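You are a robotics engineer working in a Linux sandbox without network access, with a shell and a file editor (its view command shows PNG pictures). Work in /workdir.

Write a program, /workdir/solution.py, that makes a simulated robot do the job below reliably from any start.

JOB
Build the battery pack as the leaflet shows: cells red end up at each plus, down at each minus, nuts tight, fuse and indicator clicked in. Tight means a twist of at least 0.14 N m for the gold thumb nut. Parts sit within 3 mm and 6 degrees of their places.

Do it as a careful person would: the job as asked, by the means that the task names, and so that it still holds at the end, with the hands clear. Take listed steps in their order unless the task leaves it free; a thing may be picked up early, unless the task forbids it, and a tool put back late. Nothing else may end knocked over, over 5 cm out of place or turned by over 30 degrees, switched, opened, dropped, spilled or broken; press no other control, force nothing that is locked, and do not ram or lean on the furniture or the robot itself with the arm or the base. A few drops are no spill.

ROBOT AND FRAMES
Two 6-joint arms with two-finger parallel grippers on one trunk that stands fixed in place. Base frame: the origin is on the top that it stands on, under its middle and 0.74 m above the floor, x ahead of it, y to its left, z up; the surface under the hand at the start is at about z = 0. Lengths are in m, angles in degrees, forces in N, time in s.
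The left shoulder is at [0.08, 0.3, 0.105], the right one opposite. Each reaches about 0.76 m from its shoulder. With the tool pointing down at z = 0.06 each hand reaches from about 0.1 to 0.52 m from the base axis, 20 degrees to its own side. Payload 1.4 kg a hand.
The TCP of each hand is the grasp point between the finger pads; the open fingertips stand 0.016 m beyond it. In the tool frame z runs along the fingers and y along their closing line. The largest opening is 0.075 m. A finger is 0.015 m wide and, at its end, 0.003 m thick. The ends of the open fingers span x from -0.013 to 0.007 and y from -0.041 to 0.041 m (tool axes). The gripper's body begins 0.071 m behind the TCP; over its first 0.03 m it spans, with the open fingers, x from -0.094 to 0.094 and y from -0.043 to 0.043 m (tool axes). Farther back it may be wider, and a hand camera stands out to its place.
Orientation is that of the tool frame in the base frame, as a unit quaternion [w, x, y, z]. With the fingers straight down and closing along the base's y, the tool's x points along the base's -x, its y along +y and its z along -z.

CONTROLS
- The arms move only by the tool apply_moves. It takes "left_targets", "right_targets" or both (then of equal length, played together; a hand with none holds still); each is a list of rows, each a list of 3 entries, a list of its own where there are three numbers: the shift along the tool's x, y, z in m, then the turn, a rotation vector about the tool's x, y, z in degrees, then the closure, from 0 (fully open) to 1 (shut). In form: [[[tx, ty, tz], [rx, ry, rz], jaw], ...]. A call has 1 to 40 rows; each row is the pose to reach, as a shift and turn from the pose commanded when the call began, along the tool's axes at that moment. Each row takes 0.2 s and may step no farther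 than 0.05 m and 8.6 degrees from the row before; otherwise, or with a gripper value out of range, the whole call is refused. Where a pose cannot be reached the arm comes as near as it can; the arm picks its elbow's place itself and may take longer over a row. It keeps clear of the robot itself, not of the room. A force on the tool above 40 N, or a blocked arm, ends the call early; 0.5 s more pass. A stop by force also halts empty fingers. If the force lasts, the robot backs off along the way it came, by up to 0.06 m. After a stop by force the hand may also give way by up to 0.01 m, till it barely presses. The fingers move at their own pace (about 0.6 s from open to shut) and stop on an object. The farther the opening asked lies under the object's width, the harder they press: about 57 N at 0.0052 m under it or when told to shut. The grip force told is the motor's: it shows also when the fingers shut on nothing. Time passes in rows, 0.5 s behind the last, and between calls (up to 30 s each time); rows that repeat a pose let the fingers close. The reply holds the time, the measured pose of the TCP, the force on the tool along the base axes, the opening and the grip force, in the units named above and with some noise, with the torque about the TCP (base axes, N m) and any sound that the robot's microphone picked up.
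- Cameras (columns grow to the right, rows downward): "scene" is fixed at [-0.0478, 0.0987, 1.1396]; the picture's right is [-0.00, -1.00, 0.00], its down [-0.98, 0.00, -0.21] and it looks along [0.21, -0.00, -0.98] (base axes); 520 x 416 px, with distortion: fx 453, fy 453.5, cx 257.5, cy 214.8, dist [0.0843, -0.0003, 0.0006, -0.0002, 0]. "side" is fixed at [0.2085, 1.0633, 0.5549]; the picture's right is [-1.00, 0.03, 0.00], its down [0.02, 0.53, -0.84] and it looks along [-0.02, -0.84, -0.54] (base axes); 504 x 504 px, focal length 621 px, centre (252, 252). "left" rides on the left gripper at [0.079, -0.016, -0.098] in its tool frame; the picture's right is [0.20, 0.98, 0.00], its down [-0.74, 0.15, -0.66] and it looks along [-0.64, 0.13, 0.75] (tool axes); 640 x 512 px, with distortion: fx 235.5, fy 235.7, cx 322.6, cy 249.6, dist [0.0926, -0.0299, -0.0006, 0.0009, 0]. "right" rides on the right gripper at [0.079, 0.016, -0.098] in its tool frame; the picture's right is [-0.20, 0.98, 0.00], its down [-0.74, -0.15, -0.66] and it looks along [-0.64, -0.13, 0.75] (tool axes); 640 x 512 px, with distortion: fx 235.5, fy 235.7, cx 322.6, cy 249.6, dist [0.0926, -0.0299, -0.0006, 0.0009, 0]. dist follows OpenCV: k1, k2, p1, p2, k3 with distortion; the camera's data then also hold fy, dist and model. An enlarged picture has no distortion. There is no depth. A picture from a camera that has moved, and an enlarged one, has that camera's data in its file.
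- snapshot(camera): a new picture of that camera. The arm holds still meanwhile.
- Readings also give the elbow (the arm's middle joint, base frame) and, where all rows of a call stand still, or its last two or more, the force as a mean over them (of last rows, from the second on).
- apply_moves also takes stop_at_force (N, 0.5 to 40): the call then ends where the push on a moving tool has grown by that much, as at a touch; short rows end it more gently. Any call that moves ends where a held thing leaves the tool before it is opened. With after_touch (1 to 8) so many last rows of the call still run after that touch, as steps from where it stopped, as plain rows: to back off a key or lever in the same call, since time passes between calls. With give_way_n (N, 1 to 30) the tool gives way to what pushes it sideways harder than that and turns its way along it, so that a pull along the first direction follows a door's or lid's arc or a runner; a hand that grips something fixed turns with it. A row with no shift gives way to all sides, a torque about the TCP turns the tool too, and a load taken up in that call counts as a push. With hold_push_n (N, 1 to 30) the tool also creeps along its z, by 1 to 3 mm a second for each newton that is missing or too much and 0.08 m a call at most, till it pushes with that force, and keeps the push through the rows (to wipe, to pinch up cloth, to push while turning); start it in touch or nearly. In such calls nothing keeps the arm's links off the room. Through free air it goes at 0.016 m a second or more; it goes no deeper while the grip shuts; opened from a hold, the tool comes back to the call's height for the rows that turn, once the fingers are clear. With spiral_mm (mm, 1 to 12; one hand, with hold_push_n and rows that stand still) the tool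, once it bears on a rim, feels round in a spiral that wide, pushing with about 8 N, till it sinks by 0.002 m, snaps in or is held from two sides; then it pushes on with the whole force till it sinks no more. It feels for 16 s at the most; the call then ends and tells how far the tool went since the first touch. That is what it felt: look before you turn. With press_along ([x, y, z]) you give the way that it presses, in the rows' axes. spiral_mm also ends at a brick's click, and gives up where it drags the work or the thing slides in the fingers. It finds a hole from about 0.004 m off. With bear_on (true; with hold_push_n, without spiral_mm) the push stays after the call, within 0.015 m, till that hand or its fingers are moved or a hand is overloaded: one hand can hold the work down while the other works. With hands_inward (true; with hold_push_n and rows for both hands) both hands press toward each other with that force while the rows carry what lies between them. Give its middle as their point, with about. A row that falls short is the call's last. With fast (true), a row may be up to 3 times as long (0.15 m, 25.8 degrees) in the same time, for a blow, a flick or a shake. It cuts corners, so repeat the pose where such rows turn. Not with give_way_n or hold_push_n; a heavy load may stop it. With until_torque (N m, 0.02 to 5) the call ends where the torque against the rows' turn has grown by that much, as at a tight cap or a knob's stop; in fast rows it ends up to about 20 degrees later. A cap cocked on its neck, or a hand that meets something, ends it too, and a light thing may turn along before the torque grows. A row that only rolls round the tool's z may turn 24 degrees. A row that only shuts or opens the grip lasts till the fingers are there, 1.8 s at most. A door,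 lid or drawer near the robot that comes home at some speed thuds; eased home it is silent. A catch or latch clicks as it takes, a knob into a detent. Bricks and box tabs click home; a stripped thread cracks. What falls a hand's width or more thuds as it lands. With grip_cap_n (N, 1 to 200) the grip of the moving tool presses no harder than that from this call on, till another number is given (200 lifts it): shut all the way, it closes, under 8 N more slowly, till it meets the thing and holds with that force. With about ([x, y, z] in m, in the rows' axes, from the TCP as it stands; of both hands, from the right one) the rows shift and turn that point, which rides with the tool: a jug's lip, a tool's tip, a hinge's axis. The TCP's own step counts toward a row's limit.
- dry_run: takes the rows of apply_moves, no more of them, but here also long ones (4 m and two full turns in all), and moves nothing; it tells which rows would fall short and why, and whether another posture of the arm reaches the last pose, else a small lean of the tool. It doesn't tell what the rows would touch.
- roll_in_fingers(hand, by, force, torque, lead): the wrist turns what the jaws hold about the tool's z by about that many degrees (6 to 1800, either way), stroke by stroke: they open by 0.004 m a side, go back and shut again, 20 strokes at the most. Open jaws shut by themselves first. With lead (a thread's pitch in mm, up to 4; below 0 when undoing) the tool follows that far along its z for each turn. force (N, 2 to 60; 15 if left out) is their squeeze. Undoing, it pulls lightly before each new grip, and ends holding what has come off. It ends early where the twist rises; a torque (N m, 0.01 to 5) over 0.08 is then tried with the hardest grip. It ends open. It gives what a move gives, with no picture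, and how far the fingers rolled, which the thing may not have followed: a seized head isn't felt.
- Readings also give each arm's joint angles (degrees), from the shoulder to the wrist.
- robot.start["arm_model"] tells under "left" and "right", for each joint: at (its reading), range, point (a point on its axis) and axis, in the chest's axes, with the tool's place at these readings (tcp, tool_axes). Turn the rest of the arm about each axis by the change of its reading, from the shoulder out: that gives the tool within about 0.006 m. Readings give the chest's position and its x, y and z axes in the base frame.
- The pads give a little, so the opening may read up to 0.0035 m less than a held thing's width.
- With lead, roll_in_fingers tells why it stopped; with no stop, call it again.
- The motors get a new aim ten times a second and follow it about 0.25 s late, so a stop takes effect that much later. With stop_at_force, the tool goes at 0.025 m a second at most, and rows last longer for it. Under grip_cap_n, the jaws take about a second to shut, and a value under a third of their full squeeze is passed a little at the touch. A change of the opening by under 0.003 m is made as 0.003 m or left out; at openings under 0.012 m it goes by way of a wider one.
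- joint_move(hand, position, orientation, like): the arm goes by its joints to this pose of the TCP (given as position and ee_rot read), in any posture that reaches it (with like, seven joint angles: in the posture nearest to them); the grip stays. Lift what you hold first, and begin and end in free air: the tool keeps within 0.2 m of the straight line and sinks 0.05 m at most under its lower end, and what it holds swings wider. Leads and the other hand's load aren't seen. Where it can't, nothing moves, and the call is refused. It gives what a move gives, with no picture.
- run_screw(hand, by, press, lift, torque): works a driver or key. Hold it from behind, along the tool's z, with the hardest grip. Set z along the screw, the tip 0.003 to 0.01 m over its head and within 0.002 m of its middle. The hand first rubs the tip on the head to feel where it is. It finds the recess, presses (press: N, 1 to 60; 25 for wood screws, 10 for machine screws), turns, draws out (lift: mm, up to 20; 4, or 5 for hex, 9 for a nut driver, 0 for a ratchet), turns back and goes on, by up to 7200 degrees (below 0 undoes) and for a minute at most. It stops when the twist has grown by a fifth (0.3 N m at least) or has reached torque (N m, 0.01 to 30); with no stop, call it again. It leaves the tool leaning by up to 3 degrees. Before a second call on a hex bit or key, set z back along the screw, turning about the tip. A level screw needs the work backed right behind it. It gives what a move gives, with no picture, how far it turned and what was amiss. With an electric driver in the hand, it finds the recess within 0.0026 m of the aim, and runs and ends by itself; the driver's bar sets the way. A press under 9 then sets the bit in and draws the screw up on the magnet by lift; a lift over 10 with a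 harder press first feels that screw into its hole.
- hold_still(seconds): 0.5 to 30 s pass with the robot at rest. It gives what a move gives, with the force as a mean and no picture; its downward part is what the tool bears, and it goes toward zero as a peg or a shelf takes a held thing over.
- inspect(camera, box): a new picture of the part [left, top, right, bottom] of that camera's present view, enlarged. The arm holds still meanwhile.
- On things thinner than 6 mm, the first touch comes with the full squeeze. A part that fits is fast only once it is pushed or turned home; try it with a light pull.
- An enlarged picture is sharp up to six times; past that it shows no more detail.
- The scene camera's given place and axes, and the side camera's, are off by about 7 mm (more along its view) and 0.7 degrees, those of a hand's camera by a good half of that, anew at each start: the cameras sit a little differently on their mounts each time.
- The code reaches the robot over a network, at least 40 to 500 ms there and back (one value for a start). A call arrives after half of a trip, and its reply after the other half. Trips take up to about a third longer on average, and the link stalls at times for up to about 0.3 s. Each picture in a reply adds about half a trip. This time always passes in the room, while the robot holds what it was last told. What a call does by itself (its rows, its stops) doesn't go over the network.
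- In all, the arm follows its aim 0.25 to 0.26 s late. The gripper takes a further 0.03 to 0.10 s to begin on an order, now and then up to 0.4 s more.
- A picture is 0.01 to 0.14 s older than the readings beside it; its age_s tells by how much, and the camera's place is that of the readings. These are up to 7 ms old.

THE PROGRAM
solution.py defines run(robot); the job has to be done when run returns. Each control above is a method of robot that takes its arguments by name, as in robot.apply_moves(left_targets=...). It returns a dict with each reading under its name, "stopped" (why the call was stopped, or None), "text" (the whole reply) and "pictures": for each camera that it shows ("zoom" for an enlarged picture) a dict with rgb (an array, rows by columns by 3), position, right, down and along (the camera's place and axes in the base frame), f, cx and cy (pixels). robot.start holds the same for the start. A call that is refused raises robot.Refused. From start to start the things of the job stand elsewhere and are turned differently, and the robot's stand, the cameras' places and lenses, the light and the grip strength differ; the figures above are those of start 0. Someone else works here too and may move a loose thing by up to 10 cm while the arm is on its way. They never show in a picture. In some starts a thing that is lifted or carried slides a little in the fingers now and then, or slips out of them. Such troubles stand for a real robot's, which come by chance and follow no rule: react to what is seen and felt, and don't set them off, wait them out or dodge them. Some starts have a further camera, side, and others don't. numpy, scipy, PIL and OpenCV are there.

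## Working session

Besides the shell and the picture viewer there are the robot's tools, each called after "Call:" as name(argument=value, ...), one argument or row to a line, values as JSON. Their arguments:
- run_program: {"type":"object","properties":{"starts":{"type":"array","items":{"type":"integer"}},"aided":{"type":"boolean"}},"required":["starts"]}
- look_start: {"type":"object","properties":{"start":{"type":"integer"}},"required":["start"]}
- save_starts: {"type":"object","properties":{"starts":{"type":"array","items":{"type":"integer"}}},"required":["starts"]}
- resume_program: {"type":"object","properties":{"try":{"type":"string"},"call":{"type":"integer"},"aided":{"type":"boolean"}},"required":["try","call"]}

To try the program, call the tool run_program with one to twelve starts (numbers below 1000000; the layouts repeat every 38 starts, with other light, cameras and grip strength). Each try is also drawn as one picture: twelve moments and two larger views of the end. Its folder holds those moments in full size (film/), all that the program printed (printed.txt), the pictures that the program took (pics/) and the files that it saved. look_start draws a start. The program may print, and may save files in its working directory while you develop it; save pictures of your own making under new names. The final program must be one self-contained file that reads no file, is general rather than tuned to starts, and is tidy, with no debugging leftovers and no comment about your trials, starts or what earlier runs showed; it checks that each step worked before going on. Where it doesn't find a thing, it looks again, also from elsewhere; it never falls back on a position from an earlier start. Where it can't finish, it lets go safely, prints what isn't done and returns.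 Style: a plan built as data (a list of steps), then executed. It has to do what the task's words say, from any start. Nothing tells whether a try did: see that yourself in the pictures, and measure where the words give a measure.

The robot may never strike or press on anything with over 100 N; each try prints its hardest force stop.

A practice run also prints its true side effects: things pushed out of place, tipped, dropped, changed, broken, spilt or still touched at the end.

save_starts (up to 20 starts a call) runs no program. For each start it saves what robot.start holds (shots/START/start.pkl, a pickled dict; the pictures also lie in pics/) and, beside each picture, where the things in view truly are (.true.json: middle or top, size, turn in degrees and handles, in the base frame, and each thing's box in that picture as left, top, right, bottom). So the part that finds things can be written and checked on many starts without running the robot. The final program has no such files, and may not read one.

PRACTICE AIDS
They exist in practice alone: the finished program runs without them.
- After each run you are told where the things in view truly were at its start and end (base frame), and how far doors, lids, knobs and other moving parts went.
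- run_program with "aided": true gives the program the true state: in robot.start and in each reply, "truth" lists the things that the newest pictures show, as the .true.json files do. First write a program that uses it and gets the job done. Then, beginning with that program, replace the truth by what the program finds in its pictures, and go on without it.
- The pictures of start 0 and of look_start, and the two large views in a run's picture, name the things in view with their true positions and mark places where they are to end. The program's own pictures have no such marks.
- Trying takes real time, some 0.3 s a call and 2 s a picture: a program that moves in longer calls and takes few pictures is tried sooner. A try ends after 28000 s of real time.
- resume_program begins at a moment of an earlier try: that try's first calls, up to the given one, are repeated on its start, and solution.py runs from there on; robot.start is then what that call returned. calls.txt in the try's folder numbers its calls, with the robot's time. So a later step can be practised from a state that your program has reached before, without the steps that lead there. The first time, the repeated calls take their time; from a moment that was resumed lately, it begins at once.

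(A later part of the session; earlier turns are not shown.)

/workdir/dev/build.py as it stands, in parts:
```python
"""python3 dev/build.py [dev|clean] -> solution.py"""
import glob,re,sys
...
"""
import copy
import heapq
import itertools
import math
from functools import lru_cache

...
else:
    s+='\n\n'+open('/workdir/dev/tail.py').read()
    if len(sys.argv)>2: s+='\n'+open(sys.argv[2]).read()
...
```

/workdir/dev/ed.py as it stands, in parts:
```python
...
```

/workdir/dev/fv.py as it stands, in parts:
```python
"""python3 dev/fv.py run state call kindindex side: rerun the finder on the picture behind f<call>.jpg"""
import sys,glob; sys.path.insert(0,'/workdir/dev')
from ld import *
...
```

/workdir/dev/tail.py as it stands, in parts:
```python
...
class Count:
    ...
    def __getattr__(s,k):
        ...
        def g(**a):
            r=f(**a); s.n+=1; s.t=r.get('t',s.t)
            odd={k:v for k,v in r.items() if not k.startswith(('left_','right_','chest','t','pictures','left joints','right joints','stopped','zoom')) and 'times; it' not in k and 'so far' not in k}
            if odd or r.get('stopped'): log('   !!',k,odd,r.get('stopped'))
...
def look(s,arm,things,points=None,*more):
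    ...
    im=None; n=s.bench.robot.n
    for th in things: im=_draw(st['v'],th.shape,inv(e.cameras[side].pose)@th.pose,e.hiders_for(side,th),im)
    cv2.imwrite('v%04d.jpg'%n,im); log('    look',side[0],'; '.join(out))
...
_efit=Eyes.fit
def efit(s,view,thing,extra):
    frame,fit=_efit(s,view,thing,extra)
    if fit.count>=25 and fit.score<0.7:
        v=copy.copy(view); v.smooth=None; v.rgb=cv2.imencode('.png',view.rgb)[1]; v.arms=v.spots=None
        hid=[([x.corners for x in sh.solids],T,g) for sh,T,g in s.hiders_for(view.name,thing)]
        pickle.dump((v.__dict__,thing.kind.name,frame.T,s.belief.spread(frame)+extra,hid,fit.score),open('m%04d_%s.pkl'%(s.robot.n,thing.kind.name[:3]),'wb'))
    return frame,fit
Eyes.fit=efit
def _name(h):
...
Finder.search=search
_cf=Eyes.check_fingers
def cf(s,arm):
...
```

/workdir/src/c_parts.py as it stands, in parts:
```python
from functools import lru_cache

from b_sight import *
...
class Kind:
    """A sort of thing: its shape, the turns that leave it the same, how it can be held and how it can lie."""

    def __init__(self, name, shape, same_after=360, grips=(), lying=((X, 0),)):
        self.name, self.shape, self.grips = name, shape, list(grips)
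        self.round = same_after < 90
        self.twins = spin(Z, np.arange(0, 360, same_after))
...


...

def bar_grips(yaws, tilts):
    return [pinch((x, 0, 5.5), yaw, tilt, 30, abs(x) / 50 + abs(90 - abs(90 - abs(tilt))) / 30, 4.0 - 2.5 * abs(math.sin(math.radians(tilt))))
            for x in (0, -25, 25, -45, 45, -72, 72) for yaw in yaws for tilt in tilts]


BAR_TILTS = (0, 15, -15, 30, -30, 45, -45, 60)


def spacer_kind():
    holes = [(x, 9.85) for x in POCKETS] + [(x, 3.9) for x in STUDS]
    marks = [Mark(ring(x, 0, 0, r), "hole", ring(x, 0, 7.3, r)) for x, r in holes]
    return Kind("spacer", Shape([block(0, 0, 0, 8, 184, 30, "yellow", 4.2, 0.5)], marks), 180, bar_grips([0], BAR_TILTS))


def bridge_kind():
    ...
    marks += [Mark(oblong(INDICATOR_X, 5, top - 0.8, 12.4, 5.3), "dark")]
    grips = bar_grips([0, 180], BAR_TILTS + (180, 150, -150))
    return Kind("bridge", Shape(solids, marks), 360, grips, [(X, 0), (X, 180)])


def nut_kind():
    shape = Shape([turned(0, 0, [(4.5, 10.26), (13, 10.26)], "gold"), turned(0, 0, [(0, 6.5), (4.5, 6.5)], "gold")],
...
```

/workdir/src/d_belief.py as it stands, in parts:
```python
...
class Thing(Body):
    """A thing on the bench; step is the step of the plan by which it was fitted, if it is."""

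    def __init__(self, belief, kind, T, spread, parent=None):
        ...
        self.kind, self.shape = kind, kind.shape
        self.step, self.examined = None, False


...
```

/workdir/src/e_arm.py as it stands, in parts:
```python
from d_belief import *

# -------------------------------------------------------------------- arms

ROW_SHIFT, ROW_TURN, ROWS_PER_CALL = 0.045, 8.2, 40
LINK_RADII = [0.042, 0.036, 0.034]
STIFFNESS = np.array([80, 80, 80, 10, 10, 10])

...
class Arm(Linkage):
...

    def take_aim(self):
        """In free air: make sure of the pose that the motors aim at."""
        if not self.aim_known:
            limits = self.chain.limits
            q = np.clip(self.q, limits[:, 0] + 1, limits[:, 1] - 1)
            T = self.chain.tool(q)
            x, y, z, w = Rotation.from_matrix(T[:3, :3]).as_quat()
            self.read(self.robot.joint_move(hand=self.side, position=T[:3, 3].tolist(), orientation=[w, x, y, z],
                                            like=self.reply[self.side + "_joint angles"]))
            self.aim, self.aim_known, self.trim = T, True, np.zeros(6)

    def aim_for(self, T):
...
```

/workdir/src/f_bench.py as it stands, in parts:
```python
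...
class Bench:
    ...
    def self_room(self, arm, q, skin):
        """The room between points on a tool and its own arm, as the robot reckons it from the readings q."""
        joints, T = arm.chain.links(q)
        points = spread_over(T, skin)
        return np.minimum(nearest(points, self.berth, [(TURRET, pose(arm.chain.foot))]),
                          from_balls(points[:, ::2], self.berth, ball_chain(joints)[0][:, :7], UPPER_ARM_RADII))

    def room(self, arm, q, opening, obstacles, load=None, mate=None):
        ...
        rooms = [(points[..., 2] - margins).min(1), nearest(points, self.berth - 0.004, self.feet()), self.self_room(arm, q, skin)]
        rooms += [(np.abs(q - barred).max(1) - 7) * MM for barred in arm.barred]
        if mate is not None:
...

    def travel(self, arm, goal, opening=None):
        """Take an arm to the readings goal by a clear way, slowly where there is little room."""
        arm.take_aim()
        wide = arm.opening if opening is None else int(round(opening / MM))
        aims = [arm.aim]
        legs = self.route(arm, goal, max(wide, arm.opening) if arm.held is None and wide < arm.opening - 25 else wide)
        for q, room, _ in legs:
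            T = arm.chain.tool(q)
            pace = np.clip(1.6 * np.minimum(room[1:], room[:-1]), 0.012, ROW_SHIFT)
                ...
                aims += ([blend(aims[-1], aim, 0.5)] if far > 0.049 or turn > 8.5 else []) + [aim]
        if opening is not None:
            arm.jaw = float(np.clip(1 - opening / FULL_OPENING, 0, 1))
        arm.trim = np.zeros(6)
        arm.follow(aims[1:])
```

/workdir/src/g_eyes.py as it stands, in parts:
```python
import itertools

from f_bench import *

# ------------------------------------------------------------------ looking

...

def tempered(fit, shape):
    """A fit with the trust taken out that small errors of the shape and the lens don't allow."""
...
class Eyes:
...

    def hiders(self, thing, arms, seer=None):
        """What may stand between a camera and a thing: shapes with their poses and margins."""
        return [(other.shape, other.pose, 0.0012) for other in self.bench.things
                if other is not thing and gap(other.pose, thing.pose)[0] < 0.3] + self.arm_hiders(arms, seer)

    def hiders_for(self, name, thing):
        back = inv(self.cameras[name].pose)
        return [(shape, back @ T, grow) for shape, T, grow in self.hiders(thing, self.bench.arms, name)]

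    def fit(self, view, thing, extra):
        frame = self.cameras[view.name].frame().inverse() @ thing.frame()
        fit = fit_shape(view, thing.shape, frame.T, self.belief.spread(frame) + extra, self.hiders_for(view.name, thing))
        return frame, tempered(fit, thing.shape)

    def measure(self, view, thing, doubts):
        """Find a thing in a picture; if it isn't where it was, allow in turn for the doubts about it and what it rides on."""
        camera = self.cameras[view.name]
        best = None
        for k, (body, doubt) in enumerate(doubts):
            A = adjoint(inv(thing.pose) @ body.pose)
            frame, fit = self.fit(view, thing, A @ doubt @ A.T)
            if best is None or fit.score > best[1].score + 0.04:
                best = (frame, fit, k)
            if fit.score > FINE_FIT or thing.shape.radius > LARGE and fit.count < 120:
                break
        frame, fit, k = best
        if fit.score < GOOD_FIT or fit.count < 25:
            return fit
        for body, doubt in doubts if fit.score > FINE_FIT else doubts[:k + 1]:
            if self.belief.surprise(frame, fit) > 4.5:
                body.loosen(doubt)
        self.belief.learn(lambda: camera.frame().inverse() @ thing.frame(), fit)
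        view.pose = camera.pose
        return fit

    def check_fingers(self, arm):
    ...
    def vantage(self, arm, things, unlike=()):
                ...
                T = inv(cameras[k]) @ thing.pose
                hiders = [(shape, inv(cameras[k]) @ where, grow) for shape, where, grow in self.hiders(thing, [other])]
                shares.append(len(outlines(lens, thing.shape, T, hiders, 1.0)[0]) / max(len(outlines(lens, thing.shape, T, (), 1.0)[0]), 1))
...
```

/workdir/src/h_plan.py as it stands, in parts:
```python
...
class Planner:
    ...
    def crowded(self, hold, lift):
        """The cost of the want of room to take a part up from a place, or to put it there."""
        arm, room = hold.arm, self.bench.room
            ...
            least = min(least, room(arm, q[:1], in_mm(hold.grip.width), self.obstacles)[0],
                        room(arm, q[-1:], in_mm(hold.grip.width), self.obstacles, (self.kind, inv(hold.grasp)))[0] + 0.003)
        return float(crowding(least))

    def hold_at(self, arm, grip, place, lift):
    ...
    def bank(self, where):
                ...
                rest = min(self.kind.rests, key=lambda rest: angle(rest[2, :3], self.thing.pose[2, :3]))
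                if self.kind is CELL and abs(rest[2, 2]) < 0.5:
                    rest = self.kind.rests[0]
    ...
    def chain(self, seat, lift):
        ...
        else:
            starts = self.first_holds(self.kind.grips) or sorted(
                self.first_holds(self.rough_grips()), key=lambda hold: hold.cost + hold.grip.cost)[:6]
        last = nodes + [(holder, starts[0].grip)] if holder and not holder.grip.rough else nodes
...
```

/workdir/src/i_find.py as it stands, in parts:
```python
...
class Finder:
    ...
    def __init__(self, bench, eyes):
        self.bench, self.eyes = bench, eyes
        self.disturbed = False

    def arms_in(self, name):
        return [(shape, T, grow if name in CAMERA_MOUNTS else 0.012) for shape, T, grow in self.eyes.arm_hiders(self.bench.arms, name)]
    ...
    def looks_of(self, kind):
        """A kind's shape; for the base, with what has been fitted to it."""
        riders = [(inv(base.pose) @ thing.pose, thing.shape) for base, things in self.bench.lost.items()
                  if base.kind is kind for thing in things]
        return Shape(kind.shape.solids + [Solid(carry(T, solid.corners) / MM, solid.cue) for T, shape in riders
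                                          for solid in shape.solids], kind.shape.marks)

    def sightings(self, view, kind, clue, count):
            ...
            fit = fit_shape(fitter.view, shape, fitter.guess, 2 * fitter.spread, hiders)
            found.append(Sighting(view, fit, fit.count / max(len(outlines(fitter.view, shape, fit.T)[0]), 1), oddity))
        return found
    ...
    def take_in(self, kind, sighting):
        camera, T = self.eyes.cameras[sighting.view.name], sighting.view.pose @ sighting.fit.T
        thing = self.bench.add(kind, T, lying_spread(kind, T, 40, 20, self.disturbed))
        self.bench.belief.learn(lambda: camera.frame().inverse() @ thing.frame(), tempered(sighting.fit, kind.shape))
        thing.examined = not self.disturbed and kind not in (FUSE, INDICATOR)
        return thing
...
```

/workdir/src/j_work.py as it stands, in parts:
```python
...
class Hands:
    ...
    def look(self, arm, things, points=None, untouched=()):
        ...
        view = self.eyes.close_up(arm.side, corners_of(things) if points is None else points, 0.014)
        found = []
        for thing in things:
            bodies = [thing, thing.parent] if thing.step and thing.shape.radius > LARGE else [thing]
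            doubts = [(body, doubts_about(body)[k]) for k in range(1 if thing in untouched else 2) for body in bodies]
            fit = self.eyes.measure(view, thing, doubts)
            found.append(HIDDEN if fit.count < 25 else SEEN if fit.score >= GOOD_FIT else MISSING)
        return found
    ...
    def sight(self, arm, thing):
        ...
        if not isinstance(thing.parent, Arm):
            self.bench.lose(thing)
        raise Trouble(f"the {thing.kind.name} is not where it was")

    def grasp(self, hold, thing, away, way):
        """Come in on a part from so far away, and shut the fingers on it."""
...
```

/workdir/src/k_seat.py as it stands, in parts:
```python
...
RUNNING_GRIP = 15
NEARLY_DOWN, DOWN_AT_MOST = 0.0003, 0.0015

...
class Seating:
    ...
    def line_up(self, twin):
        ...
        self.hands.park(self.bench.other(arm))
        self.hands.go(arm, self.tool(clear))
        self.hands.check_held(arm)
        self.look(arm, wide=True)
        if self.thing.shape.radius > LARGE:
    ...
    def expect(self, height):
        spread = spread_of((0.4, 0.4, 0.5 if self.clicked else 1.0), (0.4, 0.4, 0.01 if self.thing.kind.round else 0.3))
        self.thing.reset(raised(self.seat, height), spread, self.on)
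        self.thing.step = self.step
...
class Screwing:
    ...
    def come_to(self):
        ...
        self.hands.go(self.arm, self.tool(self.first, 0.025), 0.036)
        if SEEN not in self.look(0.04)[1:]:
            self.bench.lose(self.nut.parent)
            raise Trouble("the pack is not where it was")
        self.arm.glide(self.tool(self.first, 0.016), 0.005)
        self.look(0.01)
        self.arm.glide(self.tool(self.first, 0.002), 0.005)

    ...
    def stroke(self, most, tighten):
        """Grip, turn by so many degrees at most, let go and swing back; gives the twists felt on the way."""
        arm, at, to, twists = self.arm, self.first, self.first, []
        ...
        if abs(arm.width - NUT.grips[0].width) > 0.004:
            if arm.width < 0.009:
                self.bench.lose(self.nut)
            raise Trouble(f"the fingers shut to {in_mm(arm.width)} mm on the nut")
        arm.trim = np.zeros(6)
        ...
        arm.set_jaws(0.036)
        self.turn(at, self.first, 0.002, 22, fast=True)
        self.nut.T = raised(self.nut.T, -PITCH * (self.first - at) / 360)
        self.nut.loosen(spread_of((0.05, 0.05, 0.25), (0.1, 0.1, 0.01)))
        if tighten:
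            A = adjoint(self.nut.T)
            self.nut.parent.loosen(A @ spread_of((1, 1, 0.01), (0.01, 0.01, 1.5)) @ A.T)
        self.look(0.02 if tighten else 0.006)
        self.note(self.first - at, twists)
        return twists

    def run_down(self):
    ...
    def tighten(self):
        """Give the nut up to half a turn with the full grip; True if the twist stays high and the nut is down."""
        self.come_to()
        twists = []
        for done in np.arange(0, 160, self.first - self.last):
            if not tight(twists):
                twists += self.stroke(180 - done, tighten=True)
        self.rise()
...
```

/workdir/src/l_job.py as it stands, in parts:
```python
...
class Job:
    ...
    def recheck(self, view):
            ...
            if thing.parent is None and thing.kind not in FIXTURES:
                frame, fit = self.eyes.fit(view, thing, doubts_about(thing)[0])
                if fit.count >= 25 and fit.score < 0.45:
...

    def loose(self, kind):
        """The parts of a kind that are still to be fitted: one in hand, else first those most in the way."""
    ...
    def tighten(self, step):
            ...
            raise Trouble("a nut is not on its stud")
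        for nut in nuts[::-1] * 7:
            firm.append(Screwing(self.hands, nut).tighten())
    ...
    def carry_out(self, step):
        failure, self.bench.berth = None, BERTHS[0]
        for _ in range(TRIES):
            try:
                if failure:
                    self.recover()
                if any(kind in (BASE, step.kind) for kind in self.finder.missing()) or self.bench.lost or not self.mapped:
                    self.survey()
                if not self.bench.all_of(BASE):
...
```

```bash
cd /workdir; cp -r src src_038; cat > /tmp/e1.py <<'EOF'
import sys; sys.path.insert(0,'/workdir/dev')
from ed import sub
# ---- robot's own keep-out
sub('src/e_arm.py',
'from d_belief import *\n','import itertools\nimport re\n\nfrom d_belief import *\n',
'ROW_SHIFT, ROW_TURN, ROWS_PER_CALL = 0.045, 8.2, 40\n','ROW_SHIFT, ROW_TURN, ROWS_PER_CALL = 0.045, 8.2, 40\nBAR = 7\n',
'''    def take_aim(self):
        """In free air: make sure of the pose that the motors aim at."""
        if not self.aim_known:
            limits = self.chain.limits
            q = np.clip(self.q, limits[:, 0] + 1, limits[:, 1] - 1)
            T = self.chain.tool(q)
            x, y, z, w = Rotation.from_matrix(T[:3, :3]).as_quat()
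            self.read(self.robot.joint_move(hand=self.side, position=T[:3, 3].tolist(), orientation=[w, x, y, z],
                                            like=self.reply[self.side + "_joint angles"]))
            self.aim, self.aim_known, self.trim = T, True, np.zeros(6)
''','''    def balks_at(self, aims):
        """The readings, away from here, at which the robot would fall short of the aims."""
        aims = aims[::-1 - len(aims) // ROWS_PER_CALL][::-1]
        aims = list(itertools.takewhile(lambda T: gap(self.aim, T)[1] < 170, aims))
        short = aims and re.search(r"short: row ([\\d, ]+)", self.robot.dry_run(**{self.side + "_targets": self.rows(aims)})["text"])
        readings = [self.chain.solve(aims[int(row) - 1]) for row in re.findall(r"\\d+", short.group(1) if short else "")]
        return [q for q in readings if np.abs(q - self.q).max() > BAR]

    def take_aim(self):
        """In free air: make sure of the pose that the motors aim at, if the robot lets the arm go there."""
        if not self.aim_known:
            limits = self.chain.limits
            T = self.chain.tool(np.clip(self.q, limits[:, 0] + 1, limits[:, 1] - 1))
            x, y, z, w = Rotation.from_matrix(T[:3, :3]).as_quat()
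            with contextlib.suppress(self.robot.Refused):
                self.read(self.robot.joint_move(hand=self.side, position=T[:3, 3].tolist(), orientation=[w, x, y, z],
                                                like=self.reply[self.side + "_joint angles"]))
                self.aim, self.aim_known, self.trim = T, True, np.zeros(6)
''')
sub('src/e_arm.py','import itertools\nimport re\n','import contextlib\nimport itertools\nimport re\n')
sub('dev/build.py','import copy\nimport heapq\nimport itertools\nimport math\n','import contextlib\nimport copy\nimport heapq\nimport itertools\nimport math\nimport re\n')
sub('src/f_bench.py',
'''        """The room between points on a tool and its own arm, as the robot reckons it from the readings q."""''',
'''        """The room between points on a tool and the robot's body or its own arm, as the robot reckons it from the readings q."""''',
'''nearest(points, self.berth, [(TURRET, pose(arm.chain.foot))]),''',
'''nearest(points, self.berth, [(POLE, pose())] + [(TURRET, pose(each.chain.foot)) for each in self.arms]),''',
'(np.abs(q - barred).max(1) - 7) * MM','(np.abs(q - barred).max(1) - BAR) * MM',
'''    def travel(self, arm, goal, opening=None):
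        """Take an arm to the readings goal by a clear way, slowly where there is little room."""
        arm.take_aim()
        wide = arm.opening if opening is None else int(round(opening / MM))
        aims = [arm.aim]
        legs = self.route(arm, goal, max(wide, arm.opening) if arm.held is None and wide < arm.opening - 25 else wide)
        for q, room, _ in legs:
''','''    def paced(self, arm, legs):
        """The aims, one a row, along the legs of a route: close together where there is little room."""
        aims = [arm.aim]
        for q, room, _ in legs:
''',
'''        if opening is not None:
            arm.jaw = float(np.clip(1 - opening / FULL_OPENING, 0, 1))
        arm.trim = np.zeros(6)
        arm.follow(aims[1:])
''','''        return aims[1:]

    def travel(self, arm, goal, opening=None):
        """Take an arm to the readings goal by a clear way that the robot agrees to."""
        arm.take_aim()
        wide = arm.opening if opening is None else int(round(opening / MM))
        wide = arm.opening if arm.held is None and wide < arm.opening - 25 else wide
        for _ in range(5):
            aims = self.paced(arm, self.route(arm, goal, wide))
            balks = arm.balks_at(aims)
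            if not balks:
                if opening is not None:
                    arm.jaw = float(np.clip(1 - opening / FULL_OPENING, 0, 1))
                arm.trim = np.zeros(6)
                return arm.follow(aims)
            arm.barred += balks[::3]
            if np.abs(balks[-1] - goal).max() < BAR:
                arm.barred.append(goal)
                break
        raise Trouble(f"the robot itself is in the {arm.side} arm's way")
''')
sub('src/h_plan.py',
'''        """The cost of the want of room to take a part up from a place, or to put it there."""''',
'''        """The cost of the want of room to take a part up from a place or to put it there, and of balks near it."""''',
'''(self.kind, inv(hold.grasp)))[0] + 0.003)
        return float(crowding(least))
''','''(self.kind, inv(hold.grasp)))[0] + 0.003)
        return float(crowding(least)) + 1.5 * sum(gap(arm.chain.tool(barred), hold.tool)[0] < 0.1 for barred in arm.barred)
''',
'''                if self.kind is CELL and abs(rest[2, 2]) < 0.5:''','''                if self.kind in (CELL, SPACER, BRIDGE) and abs(rest[2, 2]) < 0.5:''',
'''            starts = self.first_holds(self.kind.grips) or sorted(
''','''            starts = self.first_holds(self.kind.grips) or self.first_holds(self.kind.edge_grips) or sorted(
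''')
# ---- frames on edge
sub('src/c_parts.py',
'''    """A sort of thing: its shape, the turns that leave it the same, how it can be held and how it can lie."""

    def __init__(self, name, shape, same_after=360, grips=(), lying=((X, 0),)):
        self.name, self.shape, self.grips = name, shape, list(grips)
''','''    """A sort of thing: its shape, the turns that leave it the same, how it can be held and lie, and be taken if on edge."""

    def __init__(self, name, shape, same_after=360, grips=(), lying=((X, 0),), edge_grips=()):
        self.name, self.shape, self.grips, self.edge_grips = name, shape, list(grips), list(edge_grips)
''',
'''BAR_TILTS = (0, 15''','''def edge_grips(sides, thickness):
    for side, x, yaw, tilt in itertools.product(sides, (0, -45, 45, -72, 72), (0, 180), (0, 30, -30, 45, -45, 60)):
        grip = pinch((x, 0, 7), yaw, tilt, thickness, abs(x) / 50 + abs(tilt) / 30, 7 - abs(tilt) / 15)
        grip.T = at(0, 0, thickness / 2, rot(X, side)) @ grip.T
        yield grip


BAR_TILTS = (0, 15''',
'''marks), 180, bar_grips([0], BAR_TILTS))''','''marks), 180, bar_grips([0], BAR_TILTS),
                [(X, 0), (X, 90)], edge_grips([90], 8))''',
'''360, grips, [(X, 0), (X, 180)])


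def nut_kind''','''360, grips, [(X, 0), (X, 180), (X, 90), (X, -90)], edge_grips([90, -90], top))


def nut_kind''',
'from functools import lru_cache\n','import itertools\nfrom functools import lru_cache\n')
# ---- the pack as a whole
sub('src/d_belief.py',
'''    """A thing on the bench; step is the step of the plan by which it was fitted, if it is."""''',
'''    """A thing on the bench; step is the step of the plan by which it was fitted, bound_for the one whose seat it was last over."""''',
'self.step, self.examined = None, False','self.step, self.bound_for, self.examined = None, None, False')
sub('src/g_eyes.py',
'''def tempered(fit, shape):''','''def joined(thing, riders):
    """The shape of a thing together with the parts that are fitted to it."""
    return Shape(thing.shape.solids + [Solid(carry(inv(thing.pose) @ rider.pose, solid.corners) / MM, solid.cue)
                                       for rider in riders for solid in rider.shape.solids], thing.shape.marks)


def tempered(fit, shape):''',
'''    def hiders(self, thing, arms, seer=None):
        """What may stand between a camera and a thing: shapes with their poses and margins."""
        return [(other.shape, other.pose, 0.0012) for other in self.bench.things
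                if other is not thing and gap(other.pose, thing.pose)[0] < 0.3] + self.arm_hiders(arms, seer)

    def hiders_for(self, name, thing):
        back = inv(self.cameras[name].pose)
        return [(shape, back @ T, grow) for shape, T, grow in self.hiders(thing, self.bench.arms, name)]

    def fit(self, view, thing, extra):
        frame = self.cameras[view.name].frame().inverse() @ thing.frame()
        fit = fit_shape(view, thing.shape, frame.T, self.belief.spread(frame) + extra, self.hiders_for(view.name, thing))
        return frame, tempered(fit, thing.shape)

    def measure(self, view, thing, doubts):
        """Find a thing in a picture; if it isn't where it was, allow in turn for the doubts about it and what it rides on."""
        camera = self.cameras[view.name]
        best = None
        for k, (body, doubt) in enumerate(doubts):
            A = adjoint(inv(thing.pose) @ body.pose)
            frame, fit = self.fit(view, thing, A @ doubt @ A.T)
            if best is None or fit.score > best[1].score + 0.04:
                best = (frame, fit, k)
            if fit.score > FINE_FIT or thing.shape.radius > LARGE and fit.count < 120:
                break
        frame, fit, k = best
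        if fit.score < GOOD_FIT or fit.count < 25:
            return fit
        for body, doubt in doubts if fit.score > FINE_FIT else doubts[:k + 1]:
            if self.belief.surprise(frame, fit) > 4.5:
                body.loosen(doubt)
        self.belief.learn(lambda: camera.frame().inverse() @ thing.frame(), fit)
        view.pose = camera.pose
        return fit
''','''    def hiders(self, things, arms, seer=None):
        """What may stand between a camera and things: shapes with their poses and margins."""
        return [(other.shape, other.pose, 0.0012) for other in self.bench.things
                if other not in things and gap(other.pose, things[0].pose)[0] < 0.3] + self.arm_hiders(arms, seer)

    def hiders_for(self, name, things):
        back = inv(self.cameras[name].pose)
        return [(shape, back @ T, grow) for shape, T, grow in self.hiders(things, self.bench.arms, name)]

    def relation(self, view, thing):
        return self.cameras[view.name].frame().inverse() @ thing.frame()

    def fit(self, view, thing, doubt, riders=()):
        frame, shape = self.relation(view, thing), joined(thing, riders)
        return tempered(fit_shape(view, shape, frame.T, self.belief.spread(frame) + doubt,
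                                  self.hiders_for(view.name, [thing, *riders])), shape)

    def learn(self, view, thing, fit):
        self.belief.learn(lambda: self.relation(view, thing), fit)
        view.pose = self.cameras[view.name].pose

    def measure(self, view, thing, doubts):
        """Find a thing in a picture; if it isn't where it was, allow in turn for the doubts about it."""
        best = None
        for k, doubt in enumerate(doubts):
            fit = self.fit(view, thing, doubt)
            if best is None or fit.score > best[0].score + 0.04:
                best = (fit, k)
            if fit.score > FINE_FIT:
                break
        fit, k = best
        if fit.score >= GOOD_FIT and fit.count >= 25:
            for doubt in doubts if fit.score > FINE_FIT else doubts[:k + 1]:
                if self.belief.surprise(self.relation(view, thing), fit) > 4.5:
                    thing.loosen(doubt)
            self.learn(view, thing, fit)
        return fit

    def follow_pack(self, view, little, more):
        """If the pack as a whole has gone by more than a little, learn roughly where to."""
        base, *riders = self.bench.pack()
        near = self.fit(view, base, little, riders)
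        if near.score < FINE_FIT:
            far = self.fit(view, base, more, riders)
            if far.count >= 100 and far.score > max(near.score + 0.1, SURE_FIT):
                base.loosen(more)
                self.learn(view, base, Fit(far.T, far.information / 20, far.pull / 20))
''',
'self.hiders(thing, [other])]','self.hiders([thing], [other])]')
sub('src/j_work.py',
'''        found = []
        for thing in things:
            bodies = [thing, thing.parent] if thing.step and thing.shape.radius > LARGE else [thing]
            doubts = [(body, doubts_about(body)[k]) for k in range(1 if thing in untouched else 2) for body in bodies]
            fit = self.eyes.measure(view, thing, doubts)
''','''        found = []
        for thing in things:
            if thing.kind is BASE:
                self.eyes.follow_pack(view, *doubts_about(thing))
            fit = self.eyes.measure(view, thing, doubts_about(thing)[:1 if thing in untouched or thing.kind is BASE else 2])
''')
sub('src/i_find.py',
'''        riders = [(inv(base.pose) @ thing.pose, thing.shape) for base, things in self.bench.lost.items()
                  if base.kind is kind for thing in things]
        return Shape(kind.shape.solids + [Solid(carry(T, solid.corners) / MM, solid.cue) for T, shape in riders
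                                          for solid in shape.solids], kind.shape.marks)
''','''        return next((joined(thing, riders) for thing, riders in self.bench.lost.items() if thing.kind is kind), kind.shape)
''',
'''        self.disturbed = False

''','''        self.disturbed, self.mirages = False, []

''',
'''            found.append(Sighting(view, fit,''','''            oddity += 0.15 * sum(seen is kind and gap(T, view.pose @ fit.T)[0] < 0.025 for seen, T in self.mirages)
            found.append(Sighting(view, fit,''',
'''        camera, T = self.eyes.cameras[sighting.view.name], sighting.view.pose @ sighting.fit.T
''','''        T = sighting.view.pose @ sighting.fit.T
''',
'''        self.bench.belief.learn(lambda: camera.frame().inverse() @ thing.frame(), tempered(sighting.fit, kind.shape))
''','''        self.eyes.learn(sighting.view, thing, tempered(sighting.fit, kind.shape))
''')
# ---- nuts, seats
sub('src/k_seat.py',
'NEARLY_DOWN, DOWN_AT_MOST = 0.0003, 0.0015','NEARLY_DOWN, DOWN_AT_MOST = 0.0015, 0.0024',
'''        self.hands.go(arm, self.tool(clear))
''','''        self.hands.go(arm, self.tool(clear))
        self.thing.bound_for = self.step
''',
'''        spread = spread_of((0.4, 0.4, 0.5 if self.clicked else 1.0), (0.4, 0.4, 0.01 if self.thing.kind.round else 0.3))
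''','''        aside = 0.15 if self.thing.kind is NUT else 0.4
        spread = spread_of((aside, aside, 0.5 if self.clicked else 1.0), (0.4, 0.4, 0.01 if self.thing.kind.round else 0.3))
''',
'''        if SEEN not in self.look(0.04)[1:]:
            self.bench.lose(self.nut.parent)
            raise Trouble("the pack is not where it was")
        self.arm.glide(self.tool(self.first, 0.016), 0.005)
        self.look(0.01)
''','''        found = self.look(0.04)
        if SEEN not in found[1:]:
            self.bench.lose(self.nut.parent)
            raise Trouble("the pack is not where it was")
        self.arm.glide(self.tool(self.first, 0.016), 0.005)
        if self.look(0.01)[-1] == found[-1] == MISSING:
            self.bench.lose(self.nut)
            raise Trouble("the nut is not on its stud")
''',
'''            if arm.width < 0.009:
                self.bench.lose(self.nut)
''','',
'''        self.turn(at, self.first, 0.002, 22, fast=True)
        self.nut.T = raised(self.nut.T, -PITCH * (self.first - at) / 360)
        self.nut.loosen(spread_of((0.05, 0.05, 0.25), (0.1, 0.1, 0.01)))
        if tighten:
            A = adjoint(self.nut.T)
            self.nut.parent.loosen(A @ spread_of((1, 1, 0.01), (0.01, 0.01, 1.5)) @ A.T)
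        self.look(0.02 if tighten else 0.006)
''','''        self.nut.T = raised(self.nut.T, -PITCH * (self.first - at) / 360)
        self.nut.loosen(spread_of((0.02, 0.02, 0.15), (0.05, 0.05, 0.01)))
        if tighten:
            A = adjoint(self.nut.T)
            self.nut.parent.loosen(A @ spread_of((1, 1, 0.01), (0.01, 0.01, 1.5)) @ A.T)
        self.look(0.02 if tighten else 0.008)
        self.turn(at, self.first, 0.002, 22, fast=True)
        self.look(0.02 if tighten else 0.008)
''',
'''        """Grip, turn by so many degrees at most, let go and swing back; gives the twists felt on the way."""''',
'''        """Grip, turn by so many degrees at most, let go and swing back, looking from both ends; gives the twists felt."""''',
'''        """Give the nut up to half a turn with''','''        """Give the nut up to two thirds of a turn with''',
'np.arange(0, 160, self.first - self.last)','np.arange(0, 200, self.first - self.last)',
'self.stroke(180 - done, tighten=True)','self.stroke(240 - done, tighten=True)')
sub('src/l_job.py',
'frame, fit = self.eyes.fit(view, thing, doubts_about(thing)[0])','fit = self.eyes.fit(view, thing, doubts_about(thing)[0])',
'''                bench.lose(thing)
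                if thing not in self.finder.search([view]):
''','''                bench.lose(thing)
                if thing not in self.finder.search([view]):
                    self.finder.mirages.append((thing.kind, thing.pose))
''',
'''    def loose(self, kind):''','''    def look_in_seat(self, step):
        """See whether a part that was lost over its seat has got into it."""
        bench = self.bench
        thing = bench.add(step.kind, pose(), np.eye(6))
        thing.reset(raised(step.seat, step.let_go / 2), spread_of((0.6, 0.6, 2.5), (1, 1, 0.3)), bench.all_of(step.on)[0])
        found = HIDDEN
        for arm in bench.arms:
            self.hands.park(bench.other(arm))
            if found == HIDDEN and self.hands.visit(arm, [thing, thing.parent]):
                found = self.hands.look(arm, bench.pack() + [thing], box_round(corners_of([thing]), 0.03), [thing])[-1]
        if found == SEEN:
            thing.step = thing.bound_for = step
        else:
            bench.lose(thing)

    def take_stock(self, step):
        """Make sure that the base and the parts for a step are known, and that the arms have their bearings."""
        bench = self.bench
        for thing in list(bench.lost):
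            if thing.bound_for and bench.all_of(thing.bound_for.on):
                seated_by, thing.bound_for = thing.bound_for, None
                self.look_in_seat(seated_by)
        if any(kind in (BASE, step.kind) for kind in self.finder.missing()) or bench.lost or not self.mapped:
            self.survey()
        if not bench.all_of(BASE):
            raise Trouble("the base is not to be found")
        if not self.oriented:
            self.get_bearings()

    def loose(self, kind):''',
'''                if any(kind in (BASE, step.kind) for kind in self.finder.missing()) or self.bench.lost or not self.mapped:
                    self.survey()
                if not self.bench.all_of(BASE):
                    raise Trouble("the base is not to be found")
                if not self.oriented:
                    self.get_bearings()
                return getattr''','''                self.take_stock(step)
                return getattr''',
'''        failure, self.bench.berth = None, BERTHS[0]
''','''        failure, self.bench.berth = None, BERTHS[0]
        for arm in self.bench.arms:
            arm.barred.clear()
''',
'nuts[::-1] * 7','nuts[::-1] * 10')
sub('dev/tail.py',
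"e.hiders_for(side,th),im)","e.hiders_for(side,[th]),im)",
'''def efit(s,view,thing,extra):
    frame,fit=_efit(s,view,thing,extra)
    if fit.count>=25 and fit.score<0.7:''','''def efit(s,view,thing,extra,riders=()):
    fit=_efit(s,view,thing,extra,riders); frame=s.relation(view,thing)
    if riders and fit.score<.8: log('      pack %.2f/%d off %.1f'%(fit.score,fit.count,gap(frame.T,fit.T)[0]*1000))
    if fit.count>=25 and fit.score<0.6 and not riders:''',
"s.hiders_for(view.name,thing)]","s.hiders_for(view.name,[thing])]",
"    return frame,fit\n","    return fit\n",
'''_cf=Eyes''','''_balk=Arm.balks_at
def balk(s,aims):
    r=_balk(s,aims)
    if r: log('   !! balk',s.side,len(r),r[0],s.chain.tool(r[0])[:3,3]*1000)
    return r
Arm.balks_at=balk
_cf=Eyes''',
"            odd={k:v","            odd={} if k=='dry_run' else {k:v")
EOF
python3 /tmp/e1.py && python3 dev/build.py; cat dev/off.py | head -40; grep -n "eyes\.\|\.fit(" dev/fnd.py dev/fv.py dev/why.py | head
```

```text
2895 lines
import sys,pickle,time,json,os
sys.path[:0]=['/workdir/src','/workdir/dev']
from l_job import *
np.set_printoptions(precision=2,suppress=True,linewidth=170)
KN={'pack base':BASE,'lithium cell':CELL,'spacer frame':SPACER,'contact bridge':BRIDGE,'gold thumb nut':NUT,'plug-in fuse':FUSE,'charge indicator':INDICATOR}
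FX={'frame rest':REST,'cell block':TRAY,'fuse holder':HOLDER}
def truth_pose(t):
    k={**KN,**FX}[t['name']]; c=np.array(t['centre']); h=k.shape.corners[:,2].max()/2
    return flat(*c,t['yaw'])@spin(X,t['tilt'])@pose((0,0,-h))
class Fake:
    def __init__(s,n): s.start=pickle.load(open(f'/workdir/shots/{n}/start.pkl','rb'))
def truth(n):
    seen={}
    for cam in('scene','side','left','right'):
        p=f'/workdir/shots/{n}/pics/000_{cam}.true.json'
        if os.path.exists(p):
            for t in json.load(open(p))['things']: seen[t['name'],tuple(t['centre'])]=t
    return list(seen.values())
def fill(b,things):
    H=np.zeros(GROUND.shape[:2]); base=[t for t in things if t['name']=='pack base'][0]
    for t in things:
        if t['name'] in KN or t['name'] in FX:
            k={**KN,**FX}[t['name']]; T=truth_pose(t); b.add(k,T,spread_of(1,.3)).examined=True
        elif t['name']!='leaflet':
            P=np.abs(carry(inv(flat(*t['centre'],t['yaw'])),GROUND.reshape(-1,3)))[:,:2]<np.array(t['size'][:2])/2+.005
            H=np.maximum(H,P.all(1).reshape(H.shape)*(t['centre'][2]+t['size'][2]/2))
    b.clutter=Terrain(np.maximum(H,backdrop(.5)*0+backdrop(.52))); b.bare=(H==0)&(np.linalg.norm(GROUND-base['centre'],axis=2)<.45)
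def name(h):
    T=h.grip.T; return '%s%+d@%d'%(h.arm.side[0].upper(),round(math.degrees(math.atan2(-T[0,2]-T[1,2],-T[2,2]))),(T@[0,0,.012,1])[0 if h.grip.width==.03 else 2]*1000)
if __name__=='__main__':
  only=[a for a in sys.argv[1:] if not a.isdigit()]
  for n in [int(a) for a in sys.argv[1:] if a.isdigit()]:
    j=Job(Fake(n)); b=j.bench; fill(b,truth(n)); out=[]
    for a in b.arms: a.moved_to(PARKED)
    for st in make_plan():
        if st.action=='tighten': continue
        try: things=j.loose(st.kind)
        except Trouble: out.append('no '+st.kind.name); continue
        if not b.all_of(st.on): out.append('no '+st.on.name); continue
        on=b.all_of(st.on)[0]; t0=time.time(); th=things[0]
```

```bash
cd /workdir; python3 - <<'EOF'
import sys; sys.path.insert(0,'/workdir/dev')
from ed import sub
sub('src/l_job.py','''            if thing.bound_for and bench.all_of(thing.bound_for.on):
                seated_by, thing.bound_for = thing.bound_for, None
                self.look_in_seat(seated_by)
''','''            bound_for, thing.bound_for = thing.bound_for, None
            if bound_for and bench.all_of(bound_for.on) and not self.fitted_by(bound_for):
                self.look_in_seat(bound_for)
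''')
EOF
python3 dev/build.py; export OMP_NUM_THREADS=1; (timeout 560 python3 dev/off.py $(seq 0 2 37) > /tmp/offa.txt 2>&1 &) ; timeout 560 python3 dev/off.py $(seq 1 2 37) > /tmp/offb.txt 2>&1; cat /tmp/offa.txt /tmp/offb.txt | cut -c1-330
```

```text
2895 lines
0 sw 246l0 | sw 234l0 | fus L-90@15_L-55@17 10/6s | ind L-15@13_L+0@13 8/1s
2 sw 234l0 | sw 144l20 | fus L+112@13~R-40@18 12/3s | ind L+15@13 2/0s
4 sw 234r0 | sw 240l0 | fus L-62@17 3/1s | ind L+15@13 2/0s
6 sw 210l10 | !!no hand can take the nut 4s | sw 240r0 | fus L-55@17 3/1s | ind L-15@13 5/0s
8 cel R+0@53_L+0@53~R+150@10 12/5s | cel R+0@53_L+0@53~R+150@10 12/5s | cel R+0@53_L+0@53~R+165@11 12/6s | sw 216r10 | sw 240r0 | fus L-80@15 4/1s | ind L+0@13_R+0@13 6/1s
10 sw 246l0 | sw 192l10 | fus L+40@17 5/0s | ind L+30@14 5/1s
12 cel R+0@53~L+135@10 11/2s | cel R+0@53_L+0@53~R+165@11 12/4s | sw 234r0 | sw 240r0 | fus R-80@15 5/0s | ind R+0@13_R+0@13 6/0s
14 sw 240l0 | sw 198l10 | fus L-55@17 3/1s | ind L+0@13 3/0s
16 sw 234l0 | sw 246l0 | fus L-55@17 3/0s | ind R+60@14 4/0s
18 sw 162l10 | sw 240r0 | fus L+90@15_L-55@17 11/14s | ind L+0@13 1/0s
20 sw 180l10 | sw 240l0 | fus L+100@14~R-40@18 11/2s | ind L+30@14_L+0@13 7/0s
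22 sw 240l0 | sw 240r0 | fus* L+88@12_L-55@17 14/4s | ind L+0@13 1/0s
24 sw 240l0 | sw 168l10 | fus L+0@13 3/0s | ind L+30@14 5/0s
26 sw 240l0 | sw 240l0 | fus L-62@17 3/0s | ind L+0@13 1/0s
28 sw 240l0 | sw 150l20 | fus* L+85@12_R-55@17 12/9s | ind L+15@13 2/1s
30 cel L+0@53_R-30@54~L+150@10 13/16s | cel R-60@30~L+150@10 10/1s | bri L+45@73~R-180@25~L-15@0 18/5s | sw 210l10 | sw 126l30 | fus L-55@17 3/0s | ind L+15@13_L-15@13 8/0s
32 sw 270l10 | sw 240l0 | fus L+125@12~R-40@18 12/2s | ind L+30@14 2/1s
34 sw 150r10 | sw 240r0 | fus* L+85@12_L-55@17 13/5s | ind R+30@14 5/0s
36 sw 240l0 | sw 204l10 | fus L-62@17 3/0s | ind L+15@13 2/0s
1 sw 240r0 | sw 240l0 | fus L+0@13 3/0s | ind* L+23@9_L+0@13 10/3s
3 cel L+0@53_R+0@53~L+150@10 12/4s | bri L+30@25_L+0@0 12/54s | sw 240l0 | sw 240l0 | fus L-70@16 5/0s | ind L+0@13 1/0s
5 sw 240r0 | sw 144r20 | fus L-55@17 3/0s | ind L+30@14_L+15@13 8/1s
7 sw 240r0 | sw 180l10 | fus L-62@17 3/0s | ind L+15@13 2/1s
9 sw 174l10 | sw 240l0 | !!no hand can take the fuse 1s | fus* L+104@11_R-55@17 16/5s | ind L+15@13 2/1s
11 sw 210l10 | sw 234r0 | fus L-55@17 3/1s | ind R+0@13 1/0s
13 sw 150r20 | sw 240l0 | fus L-62@17 3/0s | ind L+0@13 1/0s
15 sw 198l10 | sw 234r0 | fus L-55@17 3/0s | ind L+15@13_L-15@13 8/0s
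17 sw 240l0 | sw 204l10 | fus L-55@17 3/0s | ind L+45@14_L+0@13 8/0s
19 sw 240l0 | !!no hand can take the nut 6s | !!no hand can take the nut 11s | nut L-20@8 5/16s | sw 240r0 | fus R-40@18 1/1s | ind L+30@14_R+0@13 7/1s
21 sw 210r10 | sw 240l0 | fus L-55@17 4/0s | ind L+15@13 2/0s
23 sw 168l10 | sw 240r0 | fus* L+88@12_L-55@17 12/4s | ind R+0@13 2/1s
25 sw 240l0 | sw 240r0 | !!no hand can take the fuse 1s | fus* L+123@11_L-55@17 14/5s | ind L+15@13_R-15@13 7/1s
27 sw 240r0 | sw 228l10 | fus* L+88@12_L-55@17 11/8s | ind L+0@13 1/0s
29 sw 240r0 | sw 240l0 | fus* L+88@12_R-55@17 12/12s | ind L+45@14 3/1s
31 sw 240l0 | !!no hand can take the nut 6s | sw 234r0 | fus* L+122@10_L-62@17 16/3s | ind* L+23@9_L+0@13 11/3s
33 bri L+30@0_L+0@0 12/23s | sw 246l0 | sw 240l0 | fus L-90@15_L-62@17 10/3s | ind L+0@13 1/0s
```

```bash
cd /workdir; cat > /tmp/edge.py <<'EOF'
import sys; sys.path[:0]=['/workdir/src','/workdir/dev']
from off import *
for n,spots in((3,[(0.452,0.743),(0.35,0.55)]),(0,[(0.3,0.0),(0.25,-0.3)])):
  for x,y in spots:
    for kind,rest in((BRIDGE,2),(BRIDGE,3),(SPACER,1)):
      for yaw in(10,75):
        j=Job(Fake(n)); b=j.bench; fill(b,truth(n))
        for a in b.arms: a.moved_to(PARKED)
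        base=b.all_of(BASE)[0]; th=b.all_of(kind)[0]; th.T=flat(x,y,0,yaw)@kind.rests[rest]
        b.things=[t for t in b.things if t in(th,base) or gap(t.pose,th.pose)[0]>.2]
        st=make_plan()[6+(kind is BRIDGE)]; t0=time.time()
        try:
            c,_=j.hands.first_chain([th],base.pose@st.seat,st.clear); s=name(c[0])+''.join(('~' if g.in_air else '_')+name(t) for g,t in zip(c[1:-1:2],c[2::2]))
        except Trouble as e: s=str(e)
        print(n,x,y,kind.name,rest,yaw,s,'%.0fs'%(time.time()-t0),flush=True)
EOF
export OMP_NUM_THREADS=1; (python3 dev/fnd.py 1 3 8 10 19 24 30 31 33 35 > /tmp/fnd.txt 2>&1 &); timeout 560 python3 /tmp/edge.py; cat /tmp/fnd.txt | cut -c1-250
```

```text
3 0.452 0.743 bridge 2 10 L+55@5~R-180@25~L+0@0 24s
3 0.452 0.743 bridge 2 75 L+55@5~R-180@25~L+0@0 22s
3 0.452 0.743 bridge 3 10 L-90@5~R-180@25~L+0@0 14s
3 0.452 0.743 bridge 3 75 L-90@5~R-180@25~L+0@0 12s
3 0.452 0.743 spacer 1 10 no way was found to bring the spacer to its seat 240s
3 0.452 0.743 spacer 1 75 no way was found to bring the spacer to its seat 217s
3 0.35 0.55 bridge 2 10 L+90@5~R+180@-25~L+0@0 26s
1 16s [] shift [ 2.92 -5.02 -0.  ]  [(0.77, 'spacer'), (0.81, 'cell'), (0.83, 'cell')]
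3 12s [] shift [-12.56   5.36  -0.  ]  [(0.8, 'bridge'), (0.86, 'base'), (0.87, 'cell')]
8 14s [] shift [-3.24  5.68 -0.  ]  [(0.84, 'base'), (0.84, 'cell'), (0.86, 'cell')]
10 19s [] shift [-5.43  9.86 -0.  ] indicator [-2.91 -1.63 -4.25] 23 [(0.8, 'bridge'), (0.84, 'cell'), (0.85, 'cell tray')]
19 16s ['fuse'] shift [-2.11 -0.81 -0.  ] NO fuse [(0.8, 'cell tray'), (0.83, 'bridge'), (0.85, 'cell')]
24 14s [] shift [-5.77 -5.95 -0.  ] indicator [ 2.61  3.41 -3.17] 13 [(0.89, 'base'), (0.89, 'cell'), (0.89, 'spacer')]
30 15s [] shift [ 2.11  0.85 -0.  ]  [(0.63, 'cell tray'), (0.88, 'base'), (0.91, 'cell')]
31 15s ['fuse'] shift [-13.91   6.96  -0.  ] NO fuse [(0.76, 'bridge'), (0.84, 'cell'), (0.86, 'cell')]
33 15s [] shift [ 5.12 -6.   -0.  ]  [(0.83, 'spacer'), (0.85, 'cell'), (0.89, 'cell')]
35 15s [] shift [ 3.54 -2.34 -0.  ]  [(0.73, 'spacer'), (0.76, 'cell'), (0.8, 'cell')]
```

```bash
cd /workdir; pkill -f edge.py; python3 - <<'EOF'
import sys; sys.path.insert(0,'/workdir/dev')
from ed import sub
sub('src/c_parts.py','''def bar_grips(yaws, tilts):
''','''def bar_grips(yaws):
''','for yaw in yaws for tilt in tilts]','for yaw in yaws for tilt in (0, 15, -15, 30, -30, 45, -45, 60, 180, 150, -150)]',
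'''BAR_TILTS = (0, 15, -15, 30, -30, 45, -45, 60)


''','','bar_grips([0], BAR_TILTS),','bar_grips([0]),',
'''    grips = bar_grips([0, 180], BAR_TILTS + (180, 150, -150))
''','','360, grips, [(X, 0), (X, 180), (X, 90), (X, -90)], edge_grips([90, -90], top))','360, bar_grips([0, 180]),\n                [(X, 0), (X, 180), (X, 90), (X, -90)], edge_grips([90, -90], top))')
EOF
python3 dev/build.py; sed -i 's/for kind,rest in((BRIDGE,2),(BRIDGE,3),(SPACER,1))/for kind,rest in((SPACER,1),)/; s/for yaw in(10,75)/for yaw in(10,)/' /tmp/edge.py; OMP_NUM_THREADS=1 timeout 200 python3 /tmp/edge.py
```

```text
2892 lines
3 0.452 0.743 spacer 1 10 L-94@4~R+180@-25~L+0@0 19s
3 0.35 0.55 spacer 1 10 L-90@4~R+180@-25~L+0@0 20s
0 0.3 0.0 spacer 1 10 R-90@4~L+0@25 1s
0 0.25 -0.3 spacer 1 10 no hand can take the spacer 4s
```

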